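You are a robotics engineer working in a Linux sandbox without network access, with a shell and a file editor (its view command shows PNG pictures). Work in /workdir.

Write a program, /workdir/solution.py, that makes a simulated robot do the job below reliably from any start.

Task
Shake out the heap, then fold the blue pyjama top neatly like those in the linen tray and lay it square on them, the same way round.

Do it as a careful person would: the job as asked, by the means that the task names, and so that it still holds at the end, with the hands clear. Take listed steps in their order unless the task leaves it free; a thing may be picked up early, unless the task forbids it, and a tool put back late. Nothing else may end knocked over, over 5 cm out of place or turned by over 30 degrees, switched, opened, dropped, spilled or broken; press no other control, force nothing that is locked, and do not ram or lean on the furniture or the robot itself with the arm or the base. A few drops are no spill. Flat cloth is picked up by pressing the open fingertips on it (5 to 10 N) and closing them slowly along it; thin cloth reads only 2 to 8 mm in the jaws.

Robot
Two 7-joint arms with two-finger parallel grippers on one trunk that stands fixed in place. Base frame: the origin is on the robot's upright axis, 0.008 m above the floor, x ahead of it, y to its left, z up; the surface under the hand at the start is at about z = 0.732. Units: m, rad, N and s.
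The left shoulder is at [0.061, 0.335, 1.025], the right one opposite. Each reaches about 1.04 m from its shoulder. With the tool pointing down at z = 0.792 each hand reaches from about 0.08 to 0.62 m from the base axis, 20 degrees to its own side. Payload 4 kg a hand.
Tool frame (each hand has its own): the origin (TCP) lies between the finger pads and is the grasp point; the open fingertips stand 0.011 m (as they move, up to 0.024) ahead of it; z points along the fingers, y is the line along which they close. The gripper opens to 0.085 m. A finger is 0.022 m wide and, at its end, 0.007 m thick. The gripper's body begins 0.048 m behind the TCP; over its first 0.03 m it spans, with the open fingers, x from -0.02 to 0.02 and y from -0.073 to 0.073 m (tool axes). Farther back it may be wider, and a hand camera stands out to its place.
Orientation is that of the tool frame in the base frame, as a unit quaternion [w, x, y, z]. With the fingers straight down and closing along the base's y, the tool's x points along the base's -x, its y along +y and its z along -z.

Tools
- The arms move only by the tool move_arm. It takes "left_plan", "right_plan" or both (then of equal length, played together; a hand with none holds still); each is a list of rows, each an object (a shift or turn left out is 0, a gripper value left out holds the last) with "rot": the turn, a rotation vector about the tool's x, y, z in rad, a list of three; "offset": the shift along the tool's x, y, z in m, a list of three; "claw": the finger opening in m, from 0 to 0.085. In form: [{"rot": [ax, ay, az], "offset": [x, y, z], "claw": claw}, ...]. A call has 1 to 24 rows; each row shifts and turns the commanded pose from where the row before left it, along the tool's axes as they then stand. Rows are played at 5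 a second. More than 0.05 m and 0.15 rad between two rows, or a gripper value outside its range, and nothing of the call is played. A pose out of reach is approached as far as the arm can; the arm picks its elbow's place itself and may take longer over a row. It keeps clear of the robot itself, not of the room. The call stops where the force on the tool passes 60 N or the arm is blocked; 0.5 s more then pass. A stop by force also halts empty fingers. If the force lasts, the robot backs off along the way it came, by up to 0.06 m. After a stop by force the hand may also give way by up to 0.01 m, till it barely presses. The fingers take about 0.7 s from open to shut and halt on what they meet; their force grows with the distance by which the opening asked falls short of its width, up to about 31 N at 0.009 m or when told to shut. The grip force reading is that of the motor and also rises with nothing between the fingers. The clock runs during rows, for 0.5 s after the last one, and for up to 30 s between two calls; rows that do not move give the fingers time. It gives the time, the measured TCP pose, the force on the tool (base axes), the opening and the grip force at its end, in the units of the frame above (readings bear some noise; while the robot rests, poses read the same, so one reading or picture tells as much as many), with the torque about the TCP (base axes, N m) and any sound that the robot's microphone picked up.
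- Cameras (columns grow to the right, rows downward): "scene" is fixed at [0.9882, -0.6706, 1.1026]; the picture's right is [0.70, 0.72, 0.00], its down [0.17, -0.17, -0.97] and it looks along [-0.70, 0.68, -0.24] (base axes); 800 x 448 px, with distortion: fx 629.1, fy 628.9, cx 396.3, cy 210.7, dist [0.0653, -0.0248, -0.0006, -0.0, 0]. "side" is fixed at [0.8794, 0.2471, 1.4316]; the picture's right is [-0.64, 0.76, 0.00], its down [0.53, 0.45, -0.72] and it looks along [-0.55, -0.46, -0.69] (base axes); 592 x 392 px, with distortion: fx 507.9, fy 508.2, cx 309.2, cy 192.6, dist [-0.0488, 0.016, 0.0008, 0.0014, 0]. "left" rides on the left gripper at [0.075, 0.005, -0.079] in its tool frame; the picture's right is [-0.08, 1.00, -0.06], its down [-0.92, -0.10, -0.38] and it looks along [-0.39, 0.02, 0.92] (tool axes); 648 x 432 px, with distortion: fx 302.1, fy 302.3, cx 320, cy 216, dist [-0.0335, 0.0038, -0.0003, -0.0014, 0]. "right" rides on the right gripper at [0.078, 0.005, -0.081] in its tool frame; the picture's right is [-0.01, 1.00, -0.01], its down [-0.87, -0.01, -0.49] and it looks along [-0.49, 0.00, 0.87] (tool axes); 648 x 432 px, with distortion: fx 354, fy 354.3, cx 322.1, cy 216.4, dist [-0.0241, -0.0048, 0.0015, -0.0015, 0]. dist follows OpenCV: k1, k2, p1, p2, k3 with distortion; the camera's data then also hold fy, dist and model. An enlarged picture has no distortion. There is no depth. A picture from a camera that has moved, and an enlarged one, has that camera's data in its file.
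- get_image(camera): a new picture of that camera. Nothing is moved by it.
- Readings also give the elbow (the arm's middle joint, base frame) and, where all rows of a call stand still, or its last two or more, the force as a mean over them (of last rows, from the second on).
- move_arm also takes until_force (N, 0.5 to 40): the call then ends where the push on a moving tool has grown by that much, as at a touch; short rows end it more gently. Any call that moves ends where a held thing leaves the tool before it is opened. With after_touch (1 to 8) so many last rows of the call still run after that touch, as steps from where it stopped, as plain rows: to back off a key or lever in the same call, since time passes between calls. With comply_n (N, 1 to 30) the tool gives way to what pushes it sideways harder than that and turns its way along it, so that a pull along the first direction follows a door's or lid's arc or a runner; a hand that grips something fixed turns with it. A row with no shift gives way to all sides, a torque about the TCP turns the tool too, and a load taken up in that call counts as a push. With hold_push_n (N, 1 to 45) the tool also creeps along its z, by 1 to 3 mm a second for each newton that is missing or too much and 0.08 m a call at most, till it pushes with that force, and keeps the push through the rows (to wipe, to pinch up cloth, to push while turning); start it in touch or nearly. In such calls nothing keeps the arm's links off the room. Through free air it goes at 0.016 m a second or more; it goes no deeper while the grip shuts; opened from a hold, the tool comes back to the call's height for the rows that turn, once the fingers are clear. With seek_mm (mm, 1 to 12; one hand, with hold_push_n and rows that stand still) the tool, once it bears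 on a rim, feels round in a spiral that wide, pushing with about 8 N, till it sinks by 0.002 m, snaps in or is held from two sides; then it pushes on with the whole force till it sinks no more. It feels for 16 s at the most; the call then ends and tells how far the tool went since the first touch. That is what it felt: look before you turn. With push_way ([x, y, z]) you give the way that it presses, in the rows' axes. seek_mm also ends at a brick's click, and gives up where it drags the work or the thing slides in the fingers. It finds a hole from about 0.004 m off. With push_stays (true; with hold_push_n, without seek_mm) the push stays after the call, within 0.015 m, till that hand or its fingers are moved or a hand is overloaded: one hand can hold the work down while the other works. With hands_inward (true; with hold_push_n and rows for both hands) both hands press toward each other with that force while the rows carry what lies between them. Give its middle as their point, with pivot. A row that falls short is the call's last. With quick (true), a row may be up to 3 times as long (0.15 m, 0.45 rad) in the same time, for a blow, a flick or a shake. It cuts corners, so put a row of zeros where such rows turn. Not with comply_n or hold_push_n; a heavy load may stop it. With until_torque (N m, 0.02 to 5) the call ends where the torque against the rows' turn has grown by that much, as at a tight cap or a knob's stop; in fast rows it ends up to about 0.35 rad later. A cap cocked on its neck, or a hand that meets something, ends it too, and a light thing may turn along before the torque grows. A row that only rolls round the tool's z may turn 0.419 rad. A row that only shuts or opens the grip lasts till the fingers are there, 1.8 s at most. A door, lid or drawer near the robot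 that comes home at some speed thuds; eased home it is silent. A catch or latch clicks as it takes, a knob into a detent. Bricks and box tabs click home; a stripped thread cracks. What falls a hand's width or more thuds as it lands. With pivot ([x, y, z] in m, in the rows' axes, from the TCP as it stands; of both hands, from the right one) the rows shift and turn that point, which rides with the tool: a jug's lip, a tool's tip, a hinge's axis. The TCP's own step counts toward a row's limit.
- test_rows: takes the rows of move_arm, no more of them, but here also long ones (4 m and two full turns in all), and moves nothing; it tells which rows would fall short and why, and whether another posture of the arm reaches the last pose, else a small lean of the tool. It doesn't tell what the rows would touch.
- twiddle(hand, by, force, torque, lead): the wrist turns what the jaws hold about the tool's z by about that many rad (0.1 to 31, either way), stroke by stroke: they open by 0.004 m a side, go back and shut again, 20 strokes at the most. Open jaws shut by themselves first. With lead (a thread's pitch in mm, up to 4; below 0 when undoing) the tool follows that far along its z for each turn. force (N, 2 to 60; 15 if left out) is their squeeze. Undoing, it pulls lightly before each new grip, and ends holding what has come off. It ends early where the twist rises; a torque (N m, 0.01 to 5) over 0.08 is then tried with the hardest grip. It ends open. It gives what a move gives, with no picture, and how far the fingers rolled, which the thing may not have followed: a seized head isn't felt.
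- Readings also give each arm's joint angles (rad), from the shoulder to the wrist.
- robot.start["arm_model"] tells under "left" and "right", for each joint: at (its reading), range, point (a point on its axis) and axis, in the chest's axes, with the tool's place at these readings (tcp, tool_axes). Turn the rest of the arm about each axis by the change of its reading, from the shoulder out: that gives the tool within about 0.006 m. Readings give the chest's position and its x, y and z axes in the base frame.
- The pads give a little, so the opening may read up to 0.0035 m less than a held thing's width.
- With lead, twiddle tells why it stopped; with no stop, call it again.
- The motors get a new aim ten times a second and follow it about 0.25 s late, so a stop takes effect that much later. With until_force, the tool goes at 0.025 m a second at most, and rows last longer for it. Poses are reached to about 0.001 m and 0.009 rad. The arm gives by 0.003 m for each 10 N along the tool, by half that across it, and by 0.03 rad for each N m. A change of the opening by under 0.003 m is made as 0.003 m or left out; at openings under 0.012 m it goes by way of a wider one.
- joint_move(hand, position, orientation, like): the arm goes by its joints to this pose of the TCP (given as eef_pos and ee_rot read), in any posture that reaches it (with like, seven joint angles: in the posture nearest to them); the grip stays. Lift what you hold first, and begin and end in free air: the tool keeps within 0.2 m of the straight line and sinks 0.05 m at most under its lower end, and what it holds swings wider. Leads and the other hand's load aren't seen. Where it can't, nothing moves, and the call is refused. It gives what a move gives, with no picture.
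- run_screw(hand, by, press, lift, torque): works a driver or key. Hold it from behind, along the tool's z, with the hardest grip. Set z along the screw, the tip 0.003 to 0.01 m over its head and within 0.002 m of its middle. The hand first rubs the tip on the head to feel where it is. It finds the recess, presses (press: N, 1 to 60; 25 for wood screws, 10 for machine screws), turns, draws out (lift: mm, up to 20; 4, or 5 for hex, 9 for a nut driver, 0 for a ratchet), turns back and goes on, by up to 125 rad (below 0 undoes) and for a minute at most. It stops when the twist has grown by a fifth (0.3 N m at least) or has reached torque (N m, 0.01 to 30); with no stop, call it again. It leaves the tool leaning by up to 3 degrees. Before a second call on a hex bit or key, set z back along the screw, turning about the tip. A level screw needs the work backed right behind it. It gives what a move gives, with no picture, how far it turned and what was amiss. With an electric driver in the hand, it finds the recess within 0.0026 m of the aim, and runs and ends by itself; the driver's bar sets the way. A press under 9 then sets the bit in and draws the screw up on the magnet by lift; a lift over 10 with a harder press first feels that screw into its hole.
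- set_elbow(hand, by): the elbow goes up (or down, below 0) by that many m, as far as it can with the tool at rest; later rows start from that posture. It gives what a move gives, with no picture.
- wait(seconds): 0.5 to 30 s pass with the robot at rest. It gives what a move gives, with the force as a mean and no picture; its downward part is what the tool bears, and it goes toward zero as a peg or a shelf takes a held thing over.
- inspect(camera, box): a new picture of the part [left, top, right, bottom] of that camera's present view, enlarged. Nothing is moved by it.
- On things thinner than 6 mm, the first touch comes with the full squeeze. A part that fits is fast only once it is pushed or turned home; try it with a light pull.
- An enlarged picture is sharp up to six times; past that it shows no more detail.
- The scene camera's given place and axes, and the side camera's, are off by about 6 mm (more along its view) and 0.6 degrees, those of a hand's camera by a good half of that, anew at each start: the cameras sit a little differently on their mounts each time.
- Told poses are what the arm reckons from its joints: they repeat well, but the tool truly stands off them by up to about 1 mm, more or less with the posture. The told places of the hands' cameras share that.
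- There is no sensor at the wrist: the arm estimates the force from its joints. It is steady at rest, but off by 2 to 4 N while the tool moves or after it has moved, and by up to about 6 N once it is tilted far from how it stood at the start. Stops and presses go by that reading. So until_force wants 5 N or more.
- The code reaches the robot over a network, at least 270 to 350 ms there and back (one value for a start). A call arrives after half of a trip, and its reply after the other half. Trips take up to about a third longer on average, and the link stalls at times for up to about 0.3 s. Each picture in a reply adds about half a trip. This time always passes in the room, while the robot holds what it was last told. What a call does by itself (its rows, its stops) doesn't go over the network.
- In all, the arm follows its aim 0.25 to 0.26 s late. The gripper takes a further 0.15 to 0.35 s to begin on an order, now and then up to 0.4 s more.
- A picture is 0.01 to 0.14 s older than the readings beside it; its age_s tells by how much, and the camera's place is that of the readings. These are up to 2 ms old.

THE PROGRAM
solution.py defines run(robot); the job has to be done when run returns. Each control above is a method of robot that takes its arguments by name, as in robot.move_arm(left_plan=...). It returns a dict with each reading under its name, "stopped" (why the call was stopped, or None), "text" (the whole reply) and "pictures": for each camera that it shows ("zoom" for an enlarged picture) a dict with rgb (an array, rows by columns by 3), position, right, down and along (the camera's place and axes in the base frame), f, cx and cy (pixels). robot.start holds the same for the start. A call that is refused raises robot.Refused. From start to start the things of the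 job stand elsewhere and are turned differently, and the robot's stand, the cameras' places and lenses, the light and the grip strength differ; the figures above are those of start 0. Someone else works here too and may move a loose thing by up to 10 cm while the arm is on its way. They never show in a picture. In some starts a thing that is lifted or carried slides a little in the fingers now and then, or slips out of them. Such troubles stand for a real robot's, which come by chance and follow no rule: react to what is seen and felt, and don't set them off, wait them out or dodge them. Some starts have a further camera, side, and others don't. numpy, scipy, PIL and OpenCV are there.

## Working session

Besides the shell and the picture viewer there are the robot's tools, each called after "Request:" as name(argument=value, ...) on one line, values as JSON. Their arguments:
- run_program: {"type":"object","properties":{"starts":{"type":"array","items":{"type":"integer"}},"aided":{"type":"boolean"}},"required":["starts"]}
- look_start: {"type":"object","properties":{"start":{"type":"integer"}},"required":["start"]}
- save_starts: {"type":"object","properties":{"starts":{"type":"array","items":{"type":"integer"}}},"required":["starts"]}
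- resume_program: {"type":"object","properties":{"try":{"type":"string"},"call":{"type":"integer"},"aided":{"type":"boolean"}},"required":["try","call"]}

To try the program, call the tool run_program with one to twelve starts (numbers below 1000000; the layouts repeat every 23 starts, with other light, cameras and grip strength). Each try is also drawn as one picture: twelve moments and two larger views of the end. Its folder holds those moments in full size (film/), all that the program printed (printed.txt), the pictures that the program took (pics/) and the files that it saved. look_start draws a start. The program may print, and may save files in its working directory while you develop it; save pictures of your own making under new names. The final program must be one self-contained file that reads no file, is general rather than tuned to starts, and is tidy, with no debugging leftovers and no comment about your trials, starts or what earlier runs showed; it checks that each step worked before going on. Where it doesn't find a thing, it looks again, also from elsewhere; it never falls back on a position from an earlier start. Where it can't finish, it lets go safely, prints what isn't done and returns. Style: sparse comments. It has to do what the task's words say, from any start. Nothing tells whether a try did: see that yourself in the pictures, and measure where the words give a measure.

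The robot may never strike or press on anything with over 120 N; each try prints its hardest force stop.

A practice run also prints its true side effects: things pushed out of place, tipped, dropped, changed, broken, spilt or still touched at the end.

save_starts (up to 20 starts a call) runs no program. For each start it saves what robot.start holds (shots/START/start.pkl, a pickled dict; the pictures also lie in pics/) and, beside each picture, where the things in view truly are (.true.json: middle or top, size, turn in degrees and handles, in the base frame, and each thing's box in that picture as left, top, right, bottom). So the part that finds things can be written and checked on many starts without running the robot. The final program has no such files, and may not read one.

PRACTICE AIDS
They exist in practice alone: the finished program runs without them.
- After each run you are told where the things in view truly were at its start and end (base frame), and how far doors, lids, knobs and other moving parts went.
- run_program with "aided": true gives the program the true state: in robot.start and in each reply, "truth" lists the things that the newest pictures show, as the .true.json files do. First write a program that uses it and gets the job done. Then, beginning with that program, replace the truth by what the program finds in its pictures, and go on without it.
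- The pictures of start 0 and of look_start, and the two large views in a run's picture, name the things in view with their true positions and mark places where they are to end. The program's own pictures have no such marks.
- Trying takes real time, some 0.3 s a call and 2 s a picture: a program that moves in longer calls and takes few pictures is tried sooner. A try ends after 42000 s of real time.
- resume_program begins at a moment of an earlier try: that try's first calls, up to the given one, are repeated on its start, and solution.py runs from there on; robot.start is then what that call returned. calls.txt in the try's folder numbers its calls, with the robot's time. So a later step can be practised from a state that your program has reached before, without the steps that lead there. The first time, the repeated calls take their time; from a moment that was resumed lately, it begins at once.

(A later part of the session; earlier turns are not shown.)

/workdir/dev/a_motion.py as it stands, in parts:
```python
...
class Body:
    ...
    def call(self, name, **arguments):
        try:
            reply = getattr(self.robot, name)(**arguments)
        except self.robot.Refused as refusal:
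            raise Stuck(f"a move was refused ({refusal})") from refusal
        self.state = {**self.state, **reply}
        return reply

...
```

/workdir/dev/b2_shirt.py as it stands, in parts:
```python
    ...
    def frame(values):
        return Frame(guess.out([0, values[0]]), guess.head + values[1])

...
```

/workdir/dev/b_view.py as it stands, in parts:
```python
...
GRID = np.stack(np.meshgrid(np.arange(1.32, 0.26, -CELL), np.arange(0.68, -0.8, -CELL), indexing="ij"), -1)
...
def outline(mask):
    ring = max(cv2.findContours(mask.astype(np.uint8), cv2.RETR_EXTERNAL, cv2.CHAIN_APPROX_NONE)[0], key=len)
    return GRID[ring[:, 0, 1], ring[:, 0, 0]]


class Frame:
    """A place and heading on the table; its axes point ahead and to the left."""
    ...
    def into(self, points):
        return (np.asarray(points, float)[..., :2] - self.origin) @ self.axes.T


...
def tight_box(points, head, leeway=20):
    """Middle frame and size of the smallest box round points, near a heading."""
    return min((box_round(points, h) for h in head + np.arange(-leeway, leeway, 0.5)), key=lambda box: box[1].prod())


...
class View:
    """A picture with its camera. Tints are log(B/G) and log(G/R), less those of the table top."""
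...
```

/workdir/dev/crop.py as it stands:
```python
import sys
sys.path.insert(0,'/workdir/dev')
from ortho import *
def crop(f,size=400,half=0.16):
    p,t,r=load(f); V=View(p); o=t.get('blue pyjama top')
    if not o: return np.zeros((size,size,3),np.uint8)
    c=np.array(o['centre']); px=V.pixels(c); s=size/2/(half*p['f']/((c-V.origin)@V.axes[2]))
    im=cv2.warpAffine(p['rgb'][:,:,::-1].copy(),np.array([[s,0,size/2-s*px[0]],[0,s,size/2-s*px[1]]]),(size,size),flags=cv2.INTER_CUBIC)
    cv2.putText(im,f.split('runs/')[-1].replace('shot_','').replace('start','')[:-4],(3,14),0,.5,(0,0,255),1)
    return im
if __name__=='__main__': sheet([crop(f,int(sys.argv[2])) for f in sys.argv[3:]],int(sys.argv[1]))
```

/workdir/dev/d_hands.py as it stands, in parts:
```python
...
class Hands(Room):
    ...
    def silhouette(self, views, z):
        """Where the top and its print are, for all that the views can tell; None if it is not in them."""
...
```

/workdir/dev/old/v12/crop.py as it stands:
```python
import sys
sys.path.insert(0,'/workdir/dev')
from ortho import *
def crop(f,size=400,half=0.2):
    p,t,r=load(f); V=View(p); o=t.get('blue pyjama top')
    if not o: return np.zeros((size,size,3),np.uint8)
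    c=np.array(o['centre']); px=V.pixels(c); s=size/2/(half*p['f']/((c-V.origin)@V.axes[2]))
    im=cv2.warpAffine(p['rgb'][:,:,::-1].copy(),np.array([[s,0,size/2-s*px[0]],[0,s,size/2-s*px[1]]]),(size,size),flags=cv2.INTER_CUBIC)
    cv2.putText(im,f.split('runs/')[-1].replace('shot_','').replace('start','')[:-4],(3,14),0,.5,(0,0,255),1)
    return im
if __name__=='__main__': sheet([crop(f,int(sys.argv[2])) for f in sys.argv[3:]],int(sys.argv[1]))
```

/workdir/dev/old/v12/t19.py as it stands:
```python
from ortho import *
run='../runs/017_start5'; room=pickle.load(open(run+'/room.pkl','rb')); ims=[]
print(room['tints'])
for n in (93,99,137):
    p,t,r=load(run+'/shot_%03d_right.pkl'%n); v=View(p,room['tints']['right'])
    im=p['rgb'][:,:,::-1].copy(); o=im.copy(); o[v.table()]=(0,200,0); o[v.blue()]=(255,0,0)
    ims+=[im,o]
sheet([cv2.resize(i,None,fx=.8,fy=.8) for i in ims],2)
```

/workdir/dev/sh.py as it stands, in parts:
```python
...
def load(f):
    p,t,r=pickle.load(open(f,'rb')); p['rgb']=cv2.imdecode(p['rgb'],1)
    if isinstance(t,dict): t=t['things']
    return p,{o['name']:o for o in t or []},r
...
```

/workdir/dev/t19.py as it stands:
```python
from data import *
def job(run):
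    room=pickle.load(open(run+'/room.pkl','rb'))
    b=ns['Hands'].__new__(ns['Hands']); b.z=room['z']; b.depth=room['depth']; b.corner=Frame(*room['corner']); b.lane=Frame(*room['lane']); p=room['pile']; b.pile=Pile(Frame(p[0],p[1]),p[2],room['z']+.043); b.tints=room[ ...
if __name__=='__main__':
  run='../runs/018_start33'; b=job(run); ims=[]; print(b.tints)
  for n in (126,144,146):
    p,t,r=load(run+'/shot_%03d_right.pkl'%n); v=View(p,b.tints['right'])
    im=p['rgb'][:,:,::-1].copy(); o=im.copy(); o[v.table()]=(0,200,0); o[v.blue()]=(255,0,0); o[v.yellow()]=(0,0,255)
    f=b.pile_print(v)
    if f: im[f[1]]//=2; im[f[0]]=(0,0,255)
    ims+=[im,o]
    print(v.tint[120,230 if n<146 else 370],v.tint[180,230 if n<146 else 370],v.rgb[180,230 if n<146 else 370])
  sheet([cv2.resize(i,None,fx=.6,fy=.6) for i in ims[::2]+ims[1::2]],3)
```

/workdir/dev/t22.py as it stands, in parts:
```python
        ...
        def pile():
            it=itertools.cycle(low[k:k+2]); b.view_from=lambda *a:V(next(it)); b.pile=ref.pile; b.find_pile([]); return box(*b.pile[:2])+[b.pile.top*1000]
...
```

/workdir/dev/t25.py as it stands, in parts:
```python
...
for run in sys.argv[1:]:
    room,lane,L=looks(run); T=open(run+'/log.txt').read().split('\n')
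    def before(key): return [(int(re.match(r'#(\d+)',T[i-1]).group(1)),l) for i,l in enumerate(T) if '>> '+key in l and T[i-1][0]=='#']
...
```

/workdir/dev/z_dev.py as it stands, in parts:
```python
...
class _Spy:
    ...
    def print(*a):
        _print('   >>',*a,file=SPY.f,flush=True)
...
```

View /workdir/view/a.jpg

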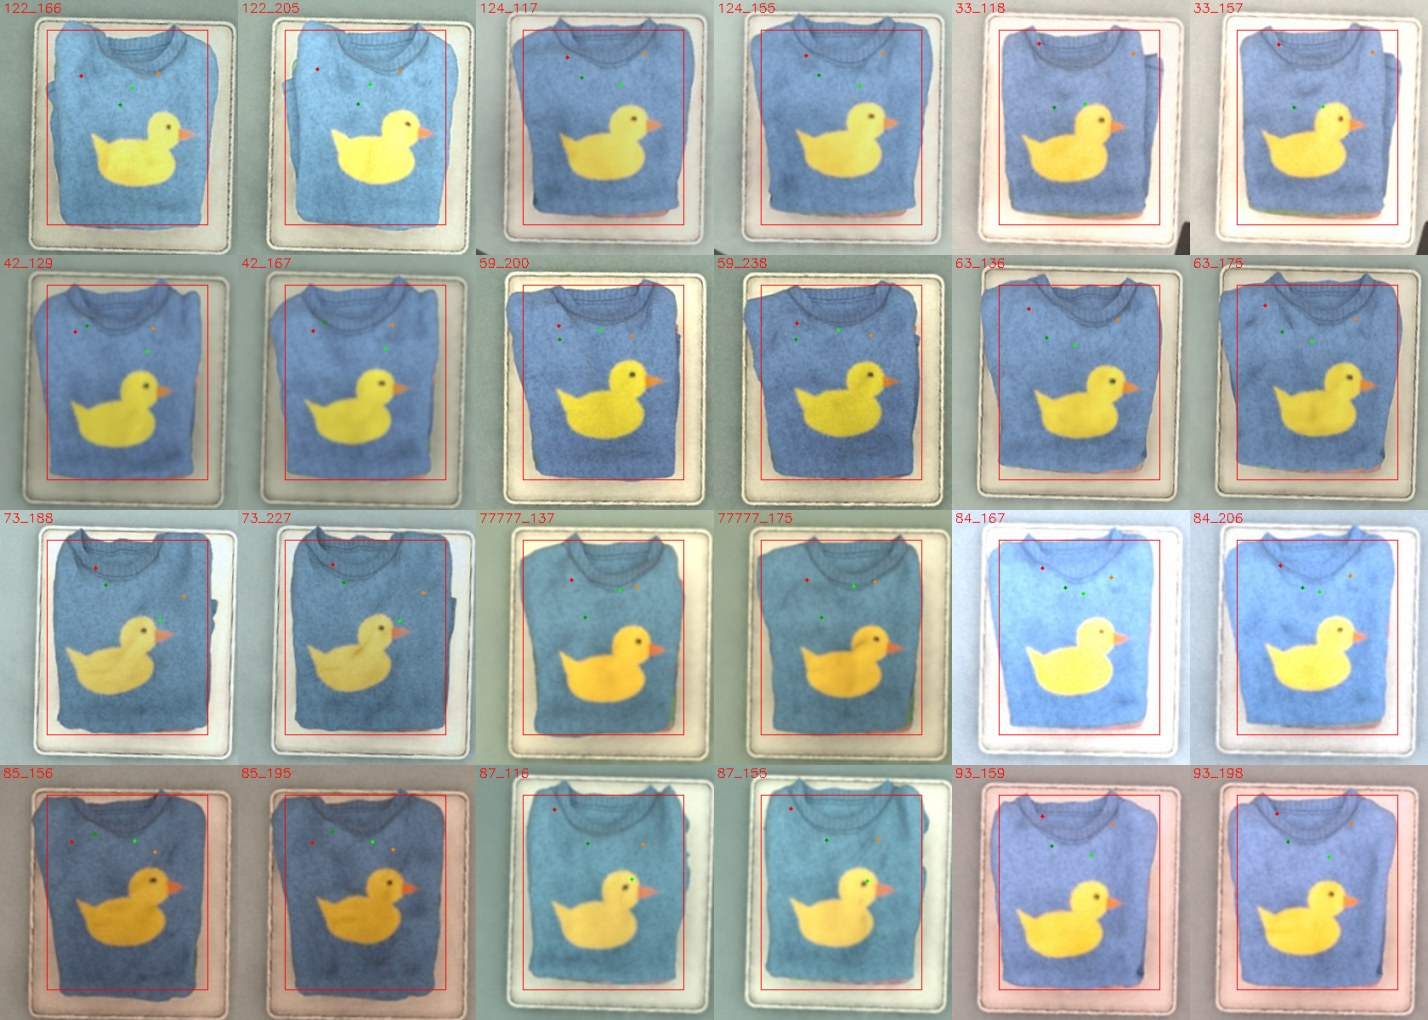

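```bash
cd /workdir/dev; cat > t27.py <<'E'
"""strip and packet profiles"""
from t19 import *
np.set_printoptions(precision=0,suppress=True,linewidth=200); R=[]
def prof(mask,fr,st):
    a,s=fr.into(GRID[mask]).T; top=a[abs(s)<.015].max()
    return np.array([[s[abs(a-top+u)<.006].max(),s[abs(a-top+u)<.006].min()] for u in st]).T*1000
for run in sys.argv[1:]:
    b=job(run); T=open(run+'/log.txt').read().split('\n')
    def before(key): return [int(re.match(r'#(\d+)',T[i-1]).group(1)) for i,l in enumerate(T) if '>> '+key in l and T[i-1][0]=='#']
    def S(n,z): return b.silhouette([View(load(run+'/shot_%03d_right.pkl'%n)[0],b.tints['right'])],z).mask
    for n in before('strip'):
        u=[k for k in before('untidy') if k>n]
        if not u: continue
        m=S(n,b.z+.012); p=prof(m,tight_box(outline(m),b.lane.head)[0],(.03,.08,.13,.21,.3,.38))
        m=S(u[0],b.z+.059); q=prof(m,Frame(GRID[m].mean(0),b.pile.frame.head),(.03,.08,.13,.195))
        R.append(np.r_[p[0]-p[1],q[0]-q[1],q[0],-q[1]]); print(run[-9:].replace('start',''),R[-1][:6],R[-1][6:10],end=' |')
R=np.array(R); print('\n',R.mean(0),'\n',R.std(0))
E
python3 t27.py ../runs/0{18,24}_start* | tr -d '.' | tail -2; python3 t27.py ../runs/017_start{1,3} | tr -d '.'; grep -A3 'hold_push' ../runs/024_start124/log.txt | sed -e 's/ ey[-0-9.]* q\[[^]]*\]//g' -e 's/\[[0-9]*s\] //' -e 's/_plan//g' -e 's/push_way=\[[^]]*\]//' | tail -16 | cut -c1-170
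```

```text
 [156 156 157 160 164 169 195 192 180 168  99  97  89  84  96  95  90  84] 
 [ 6  6  5  6  6  6 10  8  6  6  8  6  3  4  5  4  4  4]
17_1 [148 152 156 158 162 168] [207 204 186 166] |17_3 [158 160 160 156 156 158] [215 225 205 179] |
 [153 156 158 157 159 163 211 214 195 173 114 108  95  83  97 106 100  90] 
 [ 5  4  2  1  3  5  4 11  9  7  4  4  5  3  0  7  4  4]
#67 t=190.8 move_arm left=21 right=21 | L [0.818 0.155 0.806] F[ 0.4 -1.2  1.8] w3.5 | R [ 0.79  -0.087  0.806] F[-0.4  2.8  0.3] w2.7
--
#73 t=204.5 move_arm left=7 right=7 hold_push_n=8  | L [0.823 0.079 0.766] F[-0.9 -0.1  6.4] w4.0 | R [0.469 0.133 0.766] F[-0.2 -0.3  9.1] w5.5
#74 t=207.3 move_arm left=9 right=9 | L [ 0.809 -0.034  0.903] F[ 0.8  1.9 -0.7] w4.0 | R [0.444 0.014 0.904] F[ 0.9  0.6 -1. ] w3.2
#75 t=210.6 move_arm left=11 right=11 | L [0.83  0.082 0.775] F[-3.1 -0.6  0.4] w4.0 | R [0.466 0.14  0.778] F[ 0.6 -1.1 -0.8] w3.2
#76 t=213.4 move_arm left=7 right=7 | L [0.837 0.134 0.84 ] F[ 0.3 -0.6 -0.4] w20.0 | R [0.474 0.191 0.842] F[-0.6 -0.7 -1.9] w20.5
--
#81 t=224.2 move_arm left=7 right=7 hold_push_n=8  | L [0.462 0.025 0.766] F[-1.4  0.4 12.1] w16.5 | R [ 0.815 -0.024  0.766] F[-2.  -1.4  9.1] w6.0
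#82 t=227.7 move_arm left=9 right=9 | L [0.472 0.143 0.907] F[-0.4  0.6  0.8] w4.0 | R [0.832 0.087 0.9  ] F[ 0.9 -1.9 -1.3] w3.2
#83 t=230.9 move_arm left=11 right=11 | L [0.456 0.02  0.778] F[-0.9  2.   0.6] w4.0 | R [ 0.819 -0.029  0.775] F[ 0.9 -0.5  0.5] w3.2
#84 t=234.9 move_arm left=7 right=7 | L [ 0.449 -0.033  0.842] F[-0.7  0.4  0.1] w20.0 | R [ 0.811 -0.08   0.839] F[ 1.2 -1.5  0.7] w20.5
--
#111 t=293.5 move_arm left=8 right=8 hold_push_n=8  | L [0.652 0.117 0.767] F[-2.   0.9  8.1] w6.7 | R [0.639 0.003 0.767] F[-3.1 -1.3  8.5] w7.3
#112 t=297.1 move_arm left=13 right=13 | L [0.646 0.124 1.037] F[-0.4 -3.1  1.1] w6.7 | R [ 0.633 -0.003  1.035] F[ 1.   2.8 -0.8] w6.5
#113 t=302.7 move_arm left=24 right=24 | L [ 0.522 -0.22   0.842] F[ 2.  -2.1  0.2] w6.5 | R [ 0.569 -0.341  0.844] F[-1.7  4.  -0.8] w6.5
#114 t=303.9 move_arm left=2 right=2 | L [ 0.5   -0.229  0.828] F[ 2.4 -2.5  1.6] w6.5 | R [ 0.546 -0.35   0.829] F[-1.   3.4  0.2] w6.5
```

```bash
cd /workdir/dev; python3 - <<'E'
import re,glob,subprocess
out=[]
for s in (0,1,2,3,6,7,9,14):
    run='../runs/017_start%d'%s; T=open(run+'/log.txt').read().split('\n'); i=[k for k,l in enumerate(T) if '>> strip' in l][0]
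    ns=[int(re.match(r'#(\d+)',l).group(1)) for l in T[i:] if 'get_image' in l][:2]
    for n in ns: out+=glob.glob(run+'/shot_%03d_s*'%n)
subprocess.call(['python3','crop.py','5','310']+out[:15])
E
```

```text
(no output)
```

View /workdir/view/a.jpg

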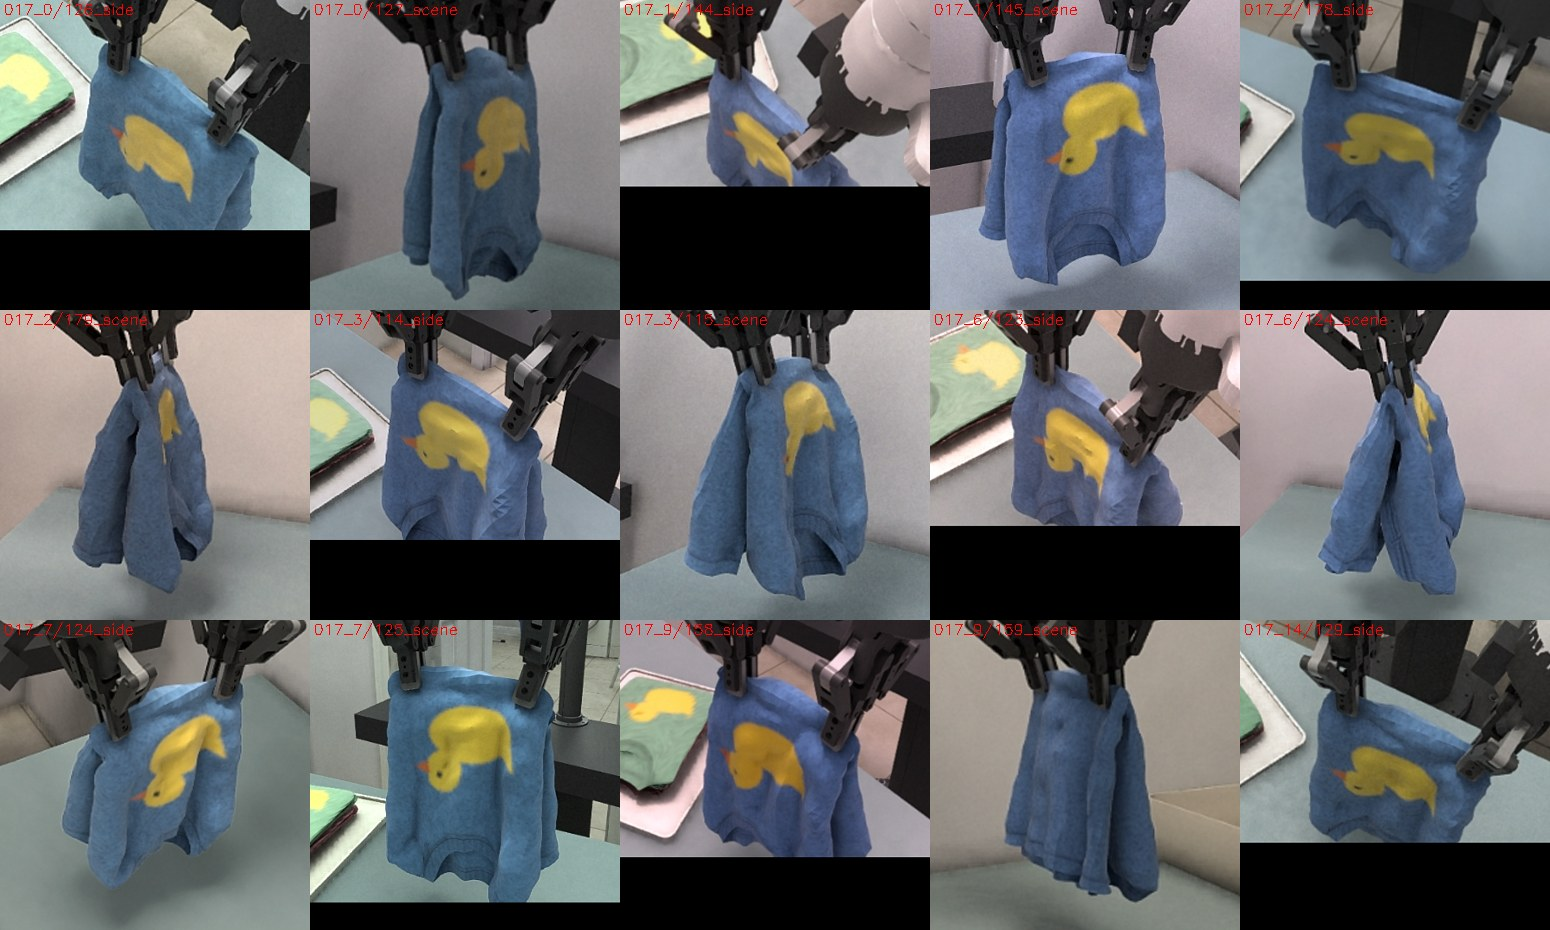

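```bash
cd /workdir/dev; ls; cat build.py; cat x7.py; cat e_job.py
```

```text
a_motion.py
acts.py
b2_shirt.py
b_view.py
build.py
c_room.py
chain.py
crop.py
d_hands.py
data.py
e_job.py
ed.py
firsts.py
hang.py
lg.sh
looks.pkl
meas.py
mock.py
moved.py
old
ortho.py
pk.py
seq.py
sh.py
sights.py
t10.py
t11.py
t12.py
t13.py
t14.py
t15.py
t16.py
t17.py
t18.py
t19.py
t20.py
t21.py
t22.py
t23.py
t24.py
t25.py
t26.py
t27.py
t6.py
t7.py
t8.py
t9.py
vis0.py
x1.py
x2.py
x3.py
x4.py
x5.py
x6.py
x7.py
z_dev.py
import sys,pickle,os
os.chdir('/workdir/dev')
MAIN="""

def run(robot):
    job = Job(robot)
    for step in (job.work, job.return_tray, job.return_tub, job.retire):
        try:
            step()
        except FAILURES as error:
            print("Not done:", error)
"""
def source():
    return ''.join(open(f).read() for f in ['a_motion.py','b_view.py','b2_shirt.py','c_room.py','d_hands.py','e_job.py'])
def final():
    src=''.join(l for l in (source()+MAIN).splitlines(True) if not l.rstrip().endswith('# DBG'))
    compile(src,'s','exec'); assert 'VAR' not in src and 'DBG' not in src; open('../solution.py','w').write(src)
def build(main=MAIN,attempts=3):
    src=source().replace('ATTEMPTS = 8','ATTEMPTS = %d'%attempts)
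    src+='''

def SAVE(b):
    import pickle; pickle.dump(dict(z=b.z,tints=b.tints,lane=(b.lane.origin,b.lane.head),corner=(b.corner.origin,b.corner.head),depth=b.depth,pile=(b.pile.frame.origin,b.pile.frame.head,b.pile.size,b.pile.top)),open('room.pkl','wb'))
def PEEK():
    try: SPY.get_image(camera='side')
    except Exception: SPY.get_image(camera='right')
    SPY.get_image(camera='scene')
'''+main+open('z_dev.py').read()
    compile(src,'s','exec'); open('../solution.py','w').write(src)

def resume(run,body):
    R=pickle.load(open(f'../runs/{run}/room.pkl','rb'))
    main=f"""
from numpy import array,float32
def revive(robot):
    R={R!r}
    b=Job(robot); b.z=R['z']; b.tints=R['tints']; b.lane=Frame(*R['lane']); b.corner=Frame(*R['corner']); b.depth=R['depth']
    p=R['pile']; b.pile=Pile(Frame(p[0],p[1]),p[2],p[3]); b.held=[]; SAVE(b)
    return b
def run(robot):
    b=revive(robot)
"""+''.join('    '+l+'\n' for l in body.strip('\n').split('\n'))
    build(main)
from build import *
EXTRA='''
class Test(Job):
    def pat(self,places,tilt,claw,force):
        rot=aim(self.pile.frame.head,tilt)
        for place in self.pile.frame.out(places):
            above={"right":To(at(place,self.pile.top+0.075),rot,claw),"step":0.14}
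            self.go({**above,"right":To(at(place,self.pile.top+0.1),rot,claw)},above)
            self.go({"right":To(at(place,self.pile.top+0.015)),"step":0.005},until_force=force)
            self.go(above)
    def untidiness(self):
        first=super().untidiness()
        try:
            self.pat([(a,s) for a in(0.045,0,-0.045) for s in(-0.045,0.045)],0,0.035,7); super().untidiness()
            self.pat([(a,s) for a in(0.05,0) for s in(-0.045,0.045)],55,0.035,10); super().untidiness()
        except FAILURES as e: print('pat',e)
        return 0
'''
if __name__=='__main__': build(EXTRA+MAIN.replace('Job(robot)','Test(robot)'),2)


def along(bar, path, stretch=0.0):
    """Bars ahead of a bar, each from its distance, height and roll."""
    return [Bar(*(bar[:2] + ahead * way(bar.head)), height, bar.head, bar.span + stretch, roll) for ahead, height, roll in path]


class Spreader(Hands):
    """From a heap to a top that lies flat, front up, with its collar away from the robot."""

    held = ()
    spreads = 0

    def over(self, ahead, aside, height, turned, span):
        return Bar(*self.lane.out([ahead, aside]), height, self.lane.head + turned, span)

    def trail(self, place, height=0.014):
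        """Lift the top with one hand, shake it and draw it out across the table."""
        poses = self.plan_pinch([place], height=height)
        self.pinch(poses, 0.05)
        hand, = poses
        tip, rot = self.hold(hand)
        start, end = self.lane.out([[0.36, -0.13 * SIDE[hand] - 0.02], [0.1, 0.2 * SIDE[hand] - 0.02]])
        stops = [{hand: Hold(at(start + part * (end - start), self.z + level), rot)}
                 for part, level in ((0, 0.58), (0.1, 0.36), (0.4, 0.22), (0.7, 0.08), (1, 0.02))]
        lift = self.route([{hand: Hold(tip + 0.3 * UP, rot)}, stops[0]], 15, 0.08)
        self.carry(*lift, *self.shake(lift[-1]))
        self.carry(*self.route(stops[1:], 10))
        self.held, self.spreads = [end], 0
        self.let_go([hand])

    def hang(self, span=None):
        """Lift what both hands hold, spread it to a span or till it is taut, and shake it; gives the span."""
        bar = self.bar()
        high = self.over(0.25, -0.04, 0.5, 0, span or bar.span + 0.015)
        self.carry(*self.sweep([bar, bar._replace(height=0.13), high], 25, 0.08))
        if span is None and high.span < 0.45:
            apart = at(self.lane.axes[1], 0) * (0.47 - high.span) / 2
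            self.carry({**{hand: To(self.pos(hand) + SIDE[hand] * apart) for hand in HANDS}, "step": 0.0025}, until_force=5)
            high = high._replace(span=self.bar().span - 0.012)
        slack = self.sweep([self.bar(), high._replace(span=high.span - 0.015)], 25)
        self.carry(*slack, *self.shake(slack[-1]))
        return high.span

    def lay(self, path, turned, span):
        self.carry(*self.sweep([self.bar(), *(self.over(*place, turned, span) for place in path)], 10))
        self.held = [self.hold(hand).tip[:2] for hand in HANDS]
        self.let_go(HANDS)

    def spread(self, places):
        self.pinch(self.plan_pinch(places), 0.05)
        self.spreads += 1
        span = self.hang()
        aside = min(0, 0.19 - span / 2)
        self.lay([(0.46, aside, 0.45), (0.44, aside, 0.3), (0.2, aside, 0.07), (0.07, aside, 0.02)], 0, span)

    def print_is_ahead(self, span):
        """Show the top, hanging by its hem, to the scene camera: is its front on the side away from the robot?"""
        toward = self.lane.into(self.robot.start["pictures"]["scene"]["position"]) - [0.26, 0]
        turned = np.clip(wrap(heading(toward) + 45, 180) - 45, -90, 0)
        bar = self.over(0.26, -0.03, 0.43, turned, span)
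        self.carry(*self.sweep([self.bar(), bar], 20, 0.07))
        view = View(self.picture("scene"))
        across, up = np.meshgrid(np.linspace(-0.07, 0.07, 29), np.linspace(-0.06, 0.06, 25) + HEM[0] - PRINT)
        points = at(bar, self.z + bar.height) + across[..., None] * at(way(bar.head + 90), 0) + up[..., None] * UP
        tints = cv2.remap(view.tint.sum(axis=2), view.pixels(points).astype(np.float32), None, cv2.INTER_LINEAR)
        print("print share", (tints < -0.15).mean(), (tints > 0.2).mean(), turned)  # DBG
        return ((tints < -0.15).mean() > 0.06) == (toward @ way(turned) > 0)

    def spread_by_hem(self, places, front_up):
        """Lay the top front up: along the lane if it hangs that way round, or else across it."""
        self.pinch(self.plan_pinch(places, [HANDS] if front_up else None), 0.036)
        span = self.hang(2 * HEM[1] - 0.032)
        if front_up or self.print_is_ahead(span):
            self.lay([(0.47, -0.015, 0.44), (0.45, -0.015, 0.33), (0.15, -0.01, 0.08), (0.042, -0.01, 0.035)], 0, span)
        else:
            self.lay([(0.25, 0.205, 0.43), (0.25, 0.2, 0.33), (0.25, -0.08, 0.08), (0.25, -0.18, 0.035)], -90, span)

    def spread_by_shoulders(self, mask, frame):
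        """Let the hem and sides fall open, and lay the top as it lay."""
        points = GRID[depth_in(mask) > 0.016]
        places = [points[np.linalg.norm(frame.into(points) - (SHOULDER - [PRINT, 0]) * [1, side], axis=1).argmin()] for side in (1, -1)]
        self.pinch(self.plan_pinch(places, [HANDS]), 0.04)
        span = self.hang(dist(*places) - 0.005)
        self.lay([(0.0, 0, 0.42), (0.015, 0, 0.31), (0.285, 0, 0.09), (0.385, 0, 0.045)], 0, span)

    def is_free(self, place):
        """Whether a place is on the bare table, clear of its edge, the wall, the parked tub and the tray."""
        off_tray = (np.abs(self.pile.frame.into(place)) > self.pile.size / 2 + 0.08).any()
        return off_tray and 0.005 < self.corner.into(place)[0] < 0.5 and self.clearance(at(place, self.z)) > 0.055

    def open_up(self, mask, misses):
        """One step from however the top lies toward lying open; another one after each miss."""
        def fresh(place):
            return min([dist(place, other) for other in self.held], default=1)

        def promise(corner):
            return fresh(corner[0]) - 0.5 * corner[1]

        found = sorted((corner for corner in corners(mask) if self.is_free(corner[0])), key=promise, reverse=True)
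        if not found or misses % 4 == 3:
            place = GRID.reshape(-1, 2)[depth_in(mask).argmax()]
            return self.trail(place, 0.035 if self.is_free(place) else self.pile.top - self.z + 0.035)
        hem = square_end(mask, [place for place, _ in found if fresh(place) > 0.04])
        if hem and misses < 2:
            return self.spread_by_hem(hem_places(mask, hem), False)
        pairs = [(a, b) for a, b in itertools.combinations(found, 2) if dist(a[0], b[0]) > 0.28 and fresh(a[0]) > 0.1]
        if self.held and pairs and misses < 2 and self.spreads < 2:
            a, b = max(pairs, key=lambda pair: dist(pair[0][0], pair[1][0]) + 0.4 * sum(map(promise, pair)))
            return self.spread([a[0], b[0]])
        return self.trail(found[misses // 2 % len(found)][0])

    def flatten(self):
        """Gives the sight of the flat top and its frame."""
        misses, leeway = 0, 0.0
        for _ in range(16):
            sight = self.look()
            frame = front_frame(sight)
            turned = abs(wrap(frame.head - self.lane.head)) if frame else 180
            by_hem = frame and self.held and frame.into(self.held[0])[0] < 0
            smoothed = leeway > (0.007 if by_hem else 0)
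            if smoothed and turned < 15 and rumple(sight, frame) < leeway and self.is_free(frame.out([0.12, 0.08])):
                return sight, frame
            try:
                hem = hem_places(sight.mask, frame) if frame else ()
                if turned > 115 or misses > 1:
                    self.open_up(sight.mask, misses)
                elif turned < 45 and (by_hem or not all(map(self.is_free, hem))):
                    self.spread_by_shoulders(sight.mask, frame)
                    leeway += 0.003
                else:
                    self.spread_by_hem(hem, True)
                misses = 0
            except Stuck as error:
                print("Trying again:", error)
                misses += 1
                self.put_down()
        raise Stuck("the top could not be spread out flat")

    def put_down(self):
        """Lower whatever the hands still hold onto the table and let go."""
        hands = [hand for hand in HANDS if HELD < self.width(hand) < 0.018 and self.hold(hand).tip[2] > self.z + 0.09]
        with contextlib.suppress(Stuck):
            if len(hands) == 1:
                hand, = hands
                self.withdraw({OTHER[hand]: self.rest(OTHER[hand])})
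                self.go(*self.route([{hand: Hold(at(self.lane.out([0.25, aside * SIDE[hand]]), self.z + height), self.rot(hand))}
                                     for aside, height in ((-0.1, 0.5), (0.15, 0.03))], 10))
                self.held = [self.hold(hand).tip[:2]]
            elif hands:
                self.go(*self.sweep([self.bar(), self.bar()._replace(height=0.09)], 10))
        with contextlib.suppress(Stuck):
            self.let_go(HANDS)


class Job(Spreader):
    def take_crease(self, mask, crease, yaws, inward, gap, thickness, drift=0):
        """Pinch all layers at both ends of a crease, a frame that faces the part which is to stay on top."""
        points = crease.into(GRID[mask])
        line = points[np.abs(points[:, 0]) < 0.005, 1]
        places = crease.out([[0, line.max() - inward], [0, line.min() + inward]])
        self.pinch(self.plan_pinch(places, [HANDS], dict(zip(HANDS, yaws)), 0.008), gap, drift * gap / 2 * crease.axes[0])
        thin = [hand for hand in HANDS if self.width(hand) < thickness]
        if thin:
            self.knead(thin, gap * np.array([0.5, 1, 0.75, 0.5, 0.25, 0]), 10)
        return self.bar()

    def tuck(self, mask, frame, side):
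        """Lift a side of the top along the axis of a frame and lay it down with the sleeve beneath."""
        depth = 0.0225
        bar = self.take_crease(mask, Frame(frame.origin, frame.head - 90 * side), [frame.head] * 2, 0.028, 2 * depth, 0.003, 1)
        radius = self.pile.size[1] - 0.01 - depth
        up = [(radius * (1 - cos), 1.08 * radius * sin, 0) for cos, sin in map(way, (25, 50, 80))]
        down = [(0.068, 0.118, 10), (0.075 - depth, 0.07 - depth, 25), (0.02, 0.022, 25), (0, 0.017, 12)]
        legs = self.sweep([bar, *along(bar, up + down, 0.01)], step=0.027)
        self.carry(*legs[:3])
        self.carry(*legs[3:])
        self.stroke_off(bar, 0.02, depth + 0.03, 0.005)
        return self.look()

    def tuck_sides(self, sight, frame, leeway):
        """Fold both sides under; if an edge does not come out straight and in its place, shake the top open again."""
        width, taper = self.pile.size[1] - 0.018, 1
        crease = Frame(frame.out([0, width / 2 - 0.007]), frame.head - taper)
        for side in (1, -1):
            sight = self.tuck(sight.mask, crease, side)
            if sight.mark is None:
                raise Stuck("a side fell over the front")
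            ahead, aside = edge_of(sight.mask, crease, side).T
            slope, level = stats.theilslopes(aside, ahead)[:2]
            edge = Frame(crease.out([0, level]), crease.head + heading([1, slope]))
            bulge, offset = np.abs(aside - level - slope * ahead).max(), edge.into(sight.mark)[1] + side * width / 2
            flaws = [bulge, 0.75 * offset, 0.12 * slope]
            print("edge", np.array([level, *flaws]))  # DBG
            if np.abs(flaws).max() > leeway:
                self.spread_by_shoulders(sight.mask, Frame(sight.mark, frame.head))
                self.spread_by_hem(hem_places(self.look().mask, self.lane), True)
                raise Stuck("a side was not folded straight")
            crease = Frame(edge.out([0, 0.004 - width]), edge.head + 2 * taper)
        self.held = ()

    def stack(self):
        """Lift the strip by its middle, so that it folds in half, and lay it on the pile."""
        self.find_pile([])
        SAVE(self)  # DBG
        pile, depth, stretch, roll = self.pile, 0.0275, 0.014, 20
        length = pile.size[0] + 0.007
        top = (self.feel("right", pile.frame.out([-0.04, 0]), pile.top) or pile.top) - self.z
        self.pile = pile._replace(top=self.z + top)
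        mask = self.close_look(self.lane.out([0.28, 0]), self.z + 0.012).mask
        frame, size = tight_box(outline(mask), self.lane.head)
        print("strip", size, frame.head, mask.sum() * CELL ** 2 / size.prod(), top, pile.top - self.z)  # DBG
        if np.abs(size / [2, 1] - pile.size).max() > 0.035:
            raise Stuck("the top does not lie as it was folded")
        ahead, aside = frame.into(GRID[mask]).T
        crease = Frame(frame.out([ahead[np.abs(aside) < 0.015].max() - length, 0]), frame.head)
        bar = self.take_crease(mask, crease, frame.head + np.array([90, -90]), 0.03, 2 * depth, 0.0055)
        end = Bar(*pile.frame.out([depth - 0.005 - pile.size[0] / 2, 0]), 0, wrap(pile.frame.head), bar.span)
        drop, low = length + 0.005 - depth, top + 0.027
        up = along(bar, [(0, drop + 0.03, 0), (0, top + drop + 0.04, 15)], stretch)
        down = along(end, [(drop + 0.005, top + drop + 0.04, 35), (drop, top + drop, 40), (0.025, low + 0.015, roll), (0, low, roll)], stretch)
        legs = self.sweep([bar, *up, *down], step=0.026)
        self.carry(*legs[:3])
        self.carry(*legs[3:])
        self.stroke_off(end, 0.032, depth + 0.035, 0.012)

    def untidiness(self):
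        """How far the top on the pile is from neat, as a share of what is allowed."""
        sight = self.close_look(self.pile.frame.origin, self.pile.top + 0.012)
        if sight.mark is None:
            return np.inf
        frame, size, ring = self.pile.frame, self.pile.size + 0.014, outline(sight.mask)
        sides = [side * edge_of(sight.mask, frame, side)[:, 1] for side in (1, -1)]
        sides.append(edge_of(sight.mask, Frame(frame.origin, frame.head + 90), 1)[:, 1])
        low, high = frame.into(ring).min(axis=0), frame.into(ring).max(axis=0)
        centre = (low[1] + high[1]) / 2
        mark = frame.into(sight.mark) - [high[0] + PRINT - COLLAR[0], centre]
        collar = collar_middle(sight.mask, frame) - centre
        flaws = np.r_[np.r_[high - size / 2, -low - size / 2, high - low - size, mark] / 0.025, collar / 0.02,
                      [(edge.max() - np.median(edge)) / 0.015 for edge in sides]]
        print("untidy", flaws)  # DBG
        PEEK()  # DBG
        return np.abs(flaws).max()

    def work(self):
        self.find_pile(self.survey().values())
        limit = 0.9
        for attempt in range(ATTEMPTS):
            try:
                self.return_tray()
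                if not self.tub:
                    self.park_tub()
                self.find_lane()
                SAVE(self)  # DBG
                self.tuck_sides(*self.flatten(), 0.014 + 0.001 * attempt)
                self.find_pile([])
                tray = self.push_tray(self.lane.out([self.lane.into(self.pile.frame.origin)[0], -0.32]))
                self.stack()
                if self.untidiness() < limit and dist(self.find_tray()[0].origin, tray.origin) < 0.012:
                    return
                print("Trying again: the top does not lie neatly on the pile")
                limit += 0.05
            except FAILURES as error:
                print("Trying again:", error)
                self.put_down()
        raise Stuck("the top does not lie neatly folded on the pile")

    def retire(self):
        self.withdraw({hand: self.rest(hand) for hand in HANDS})
```

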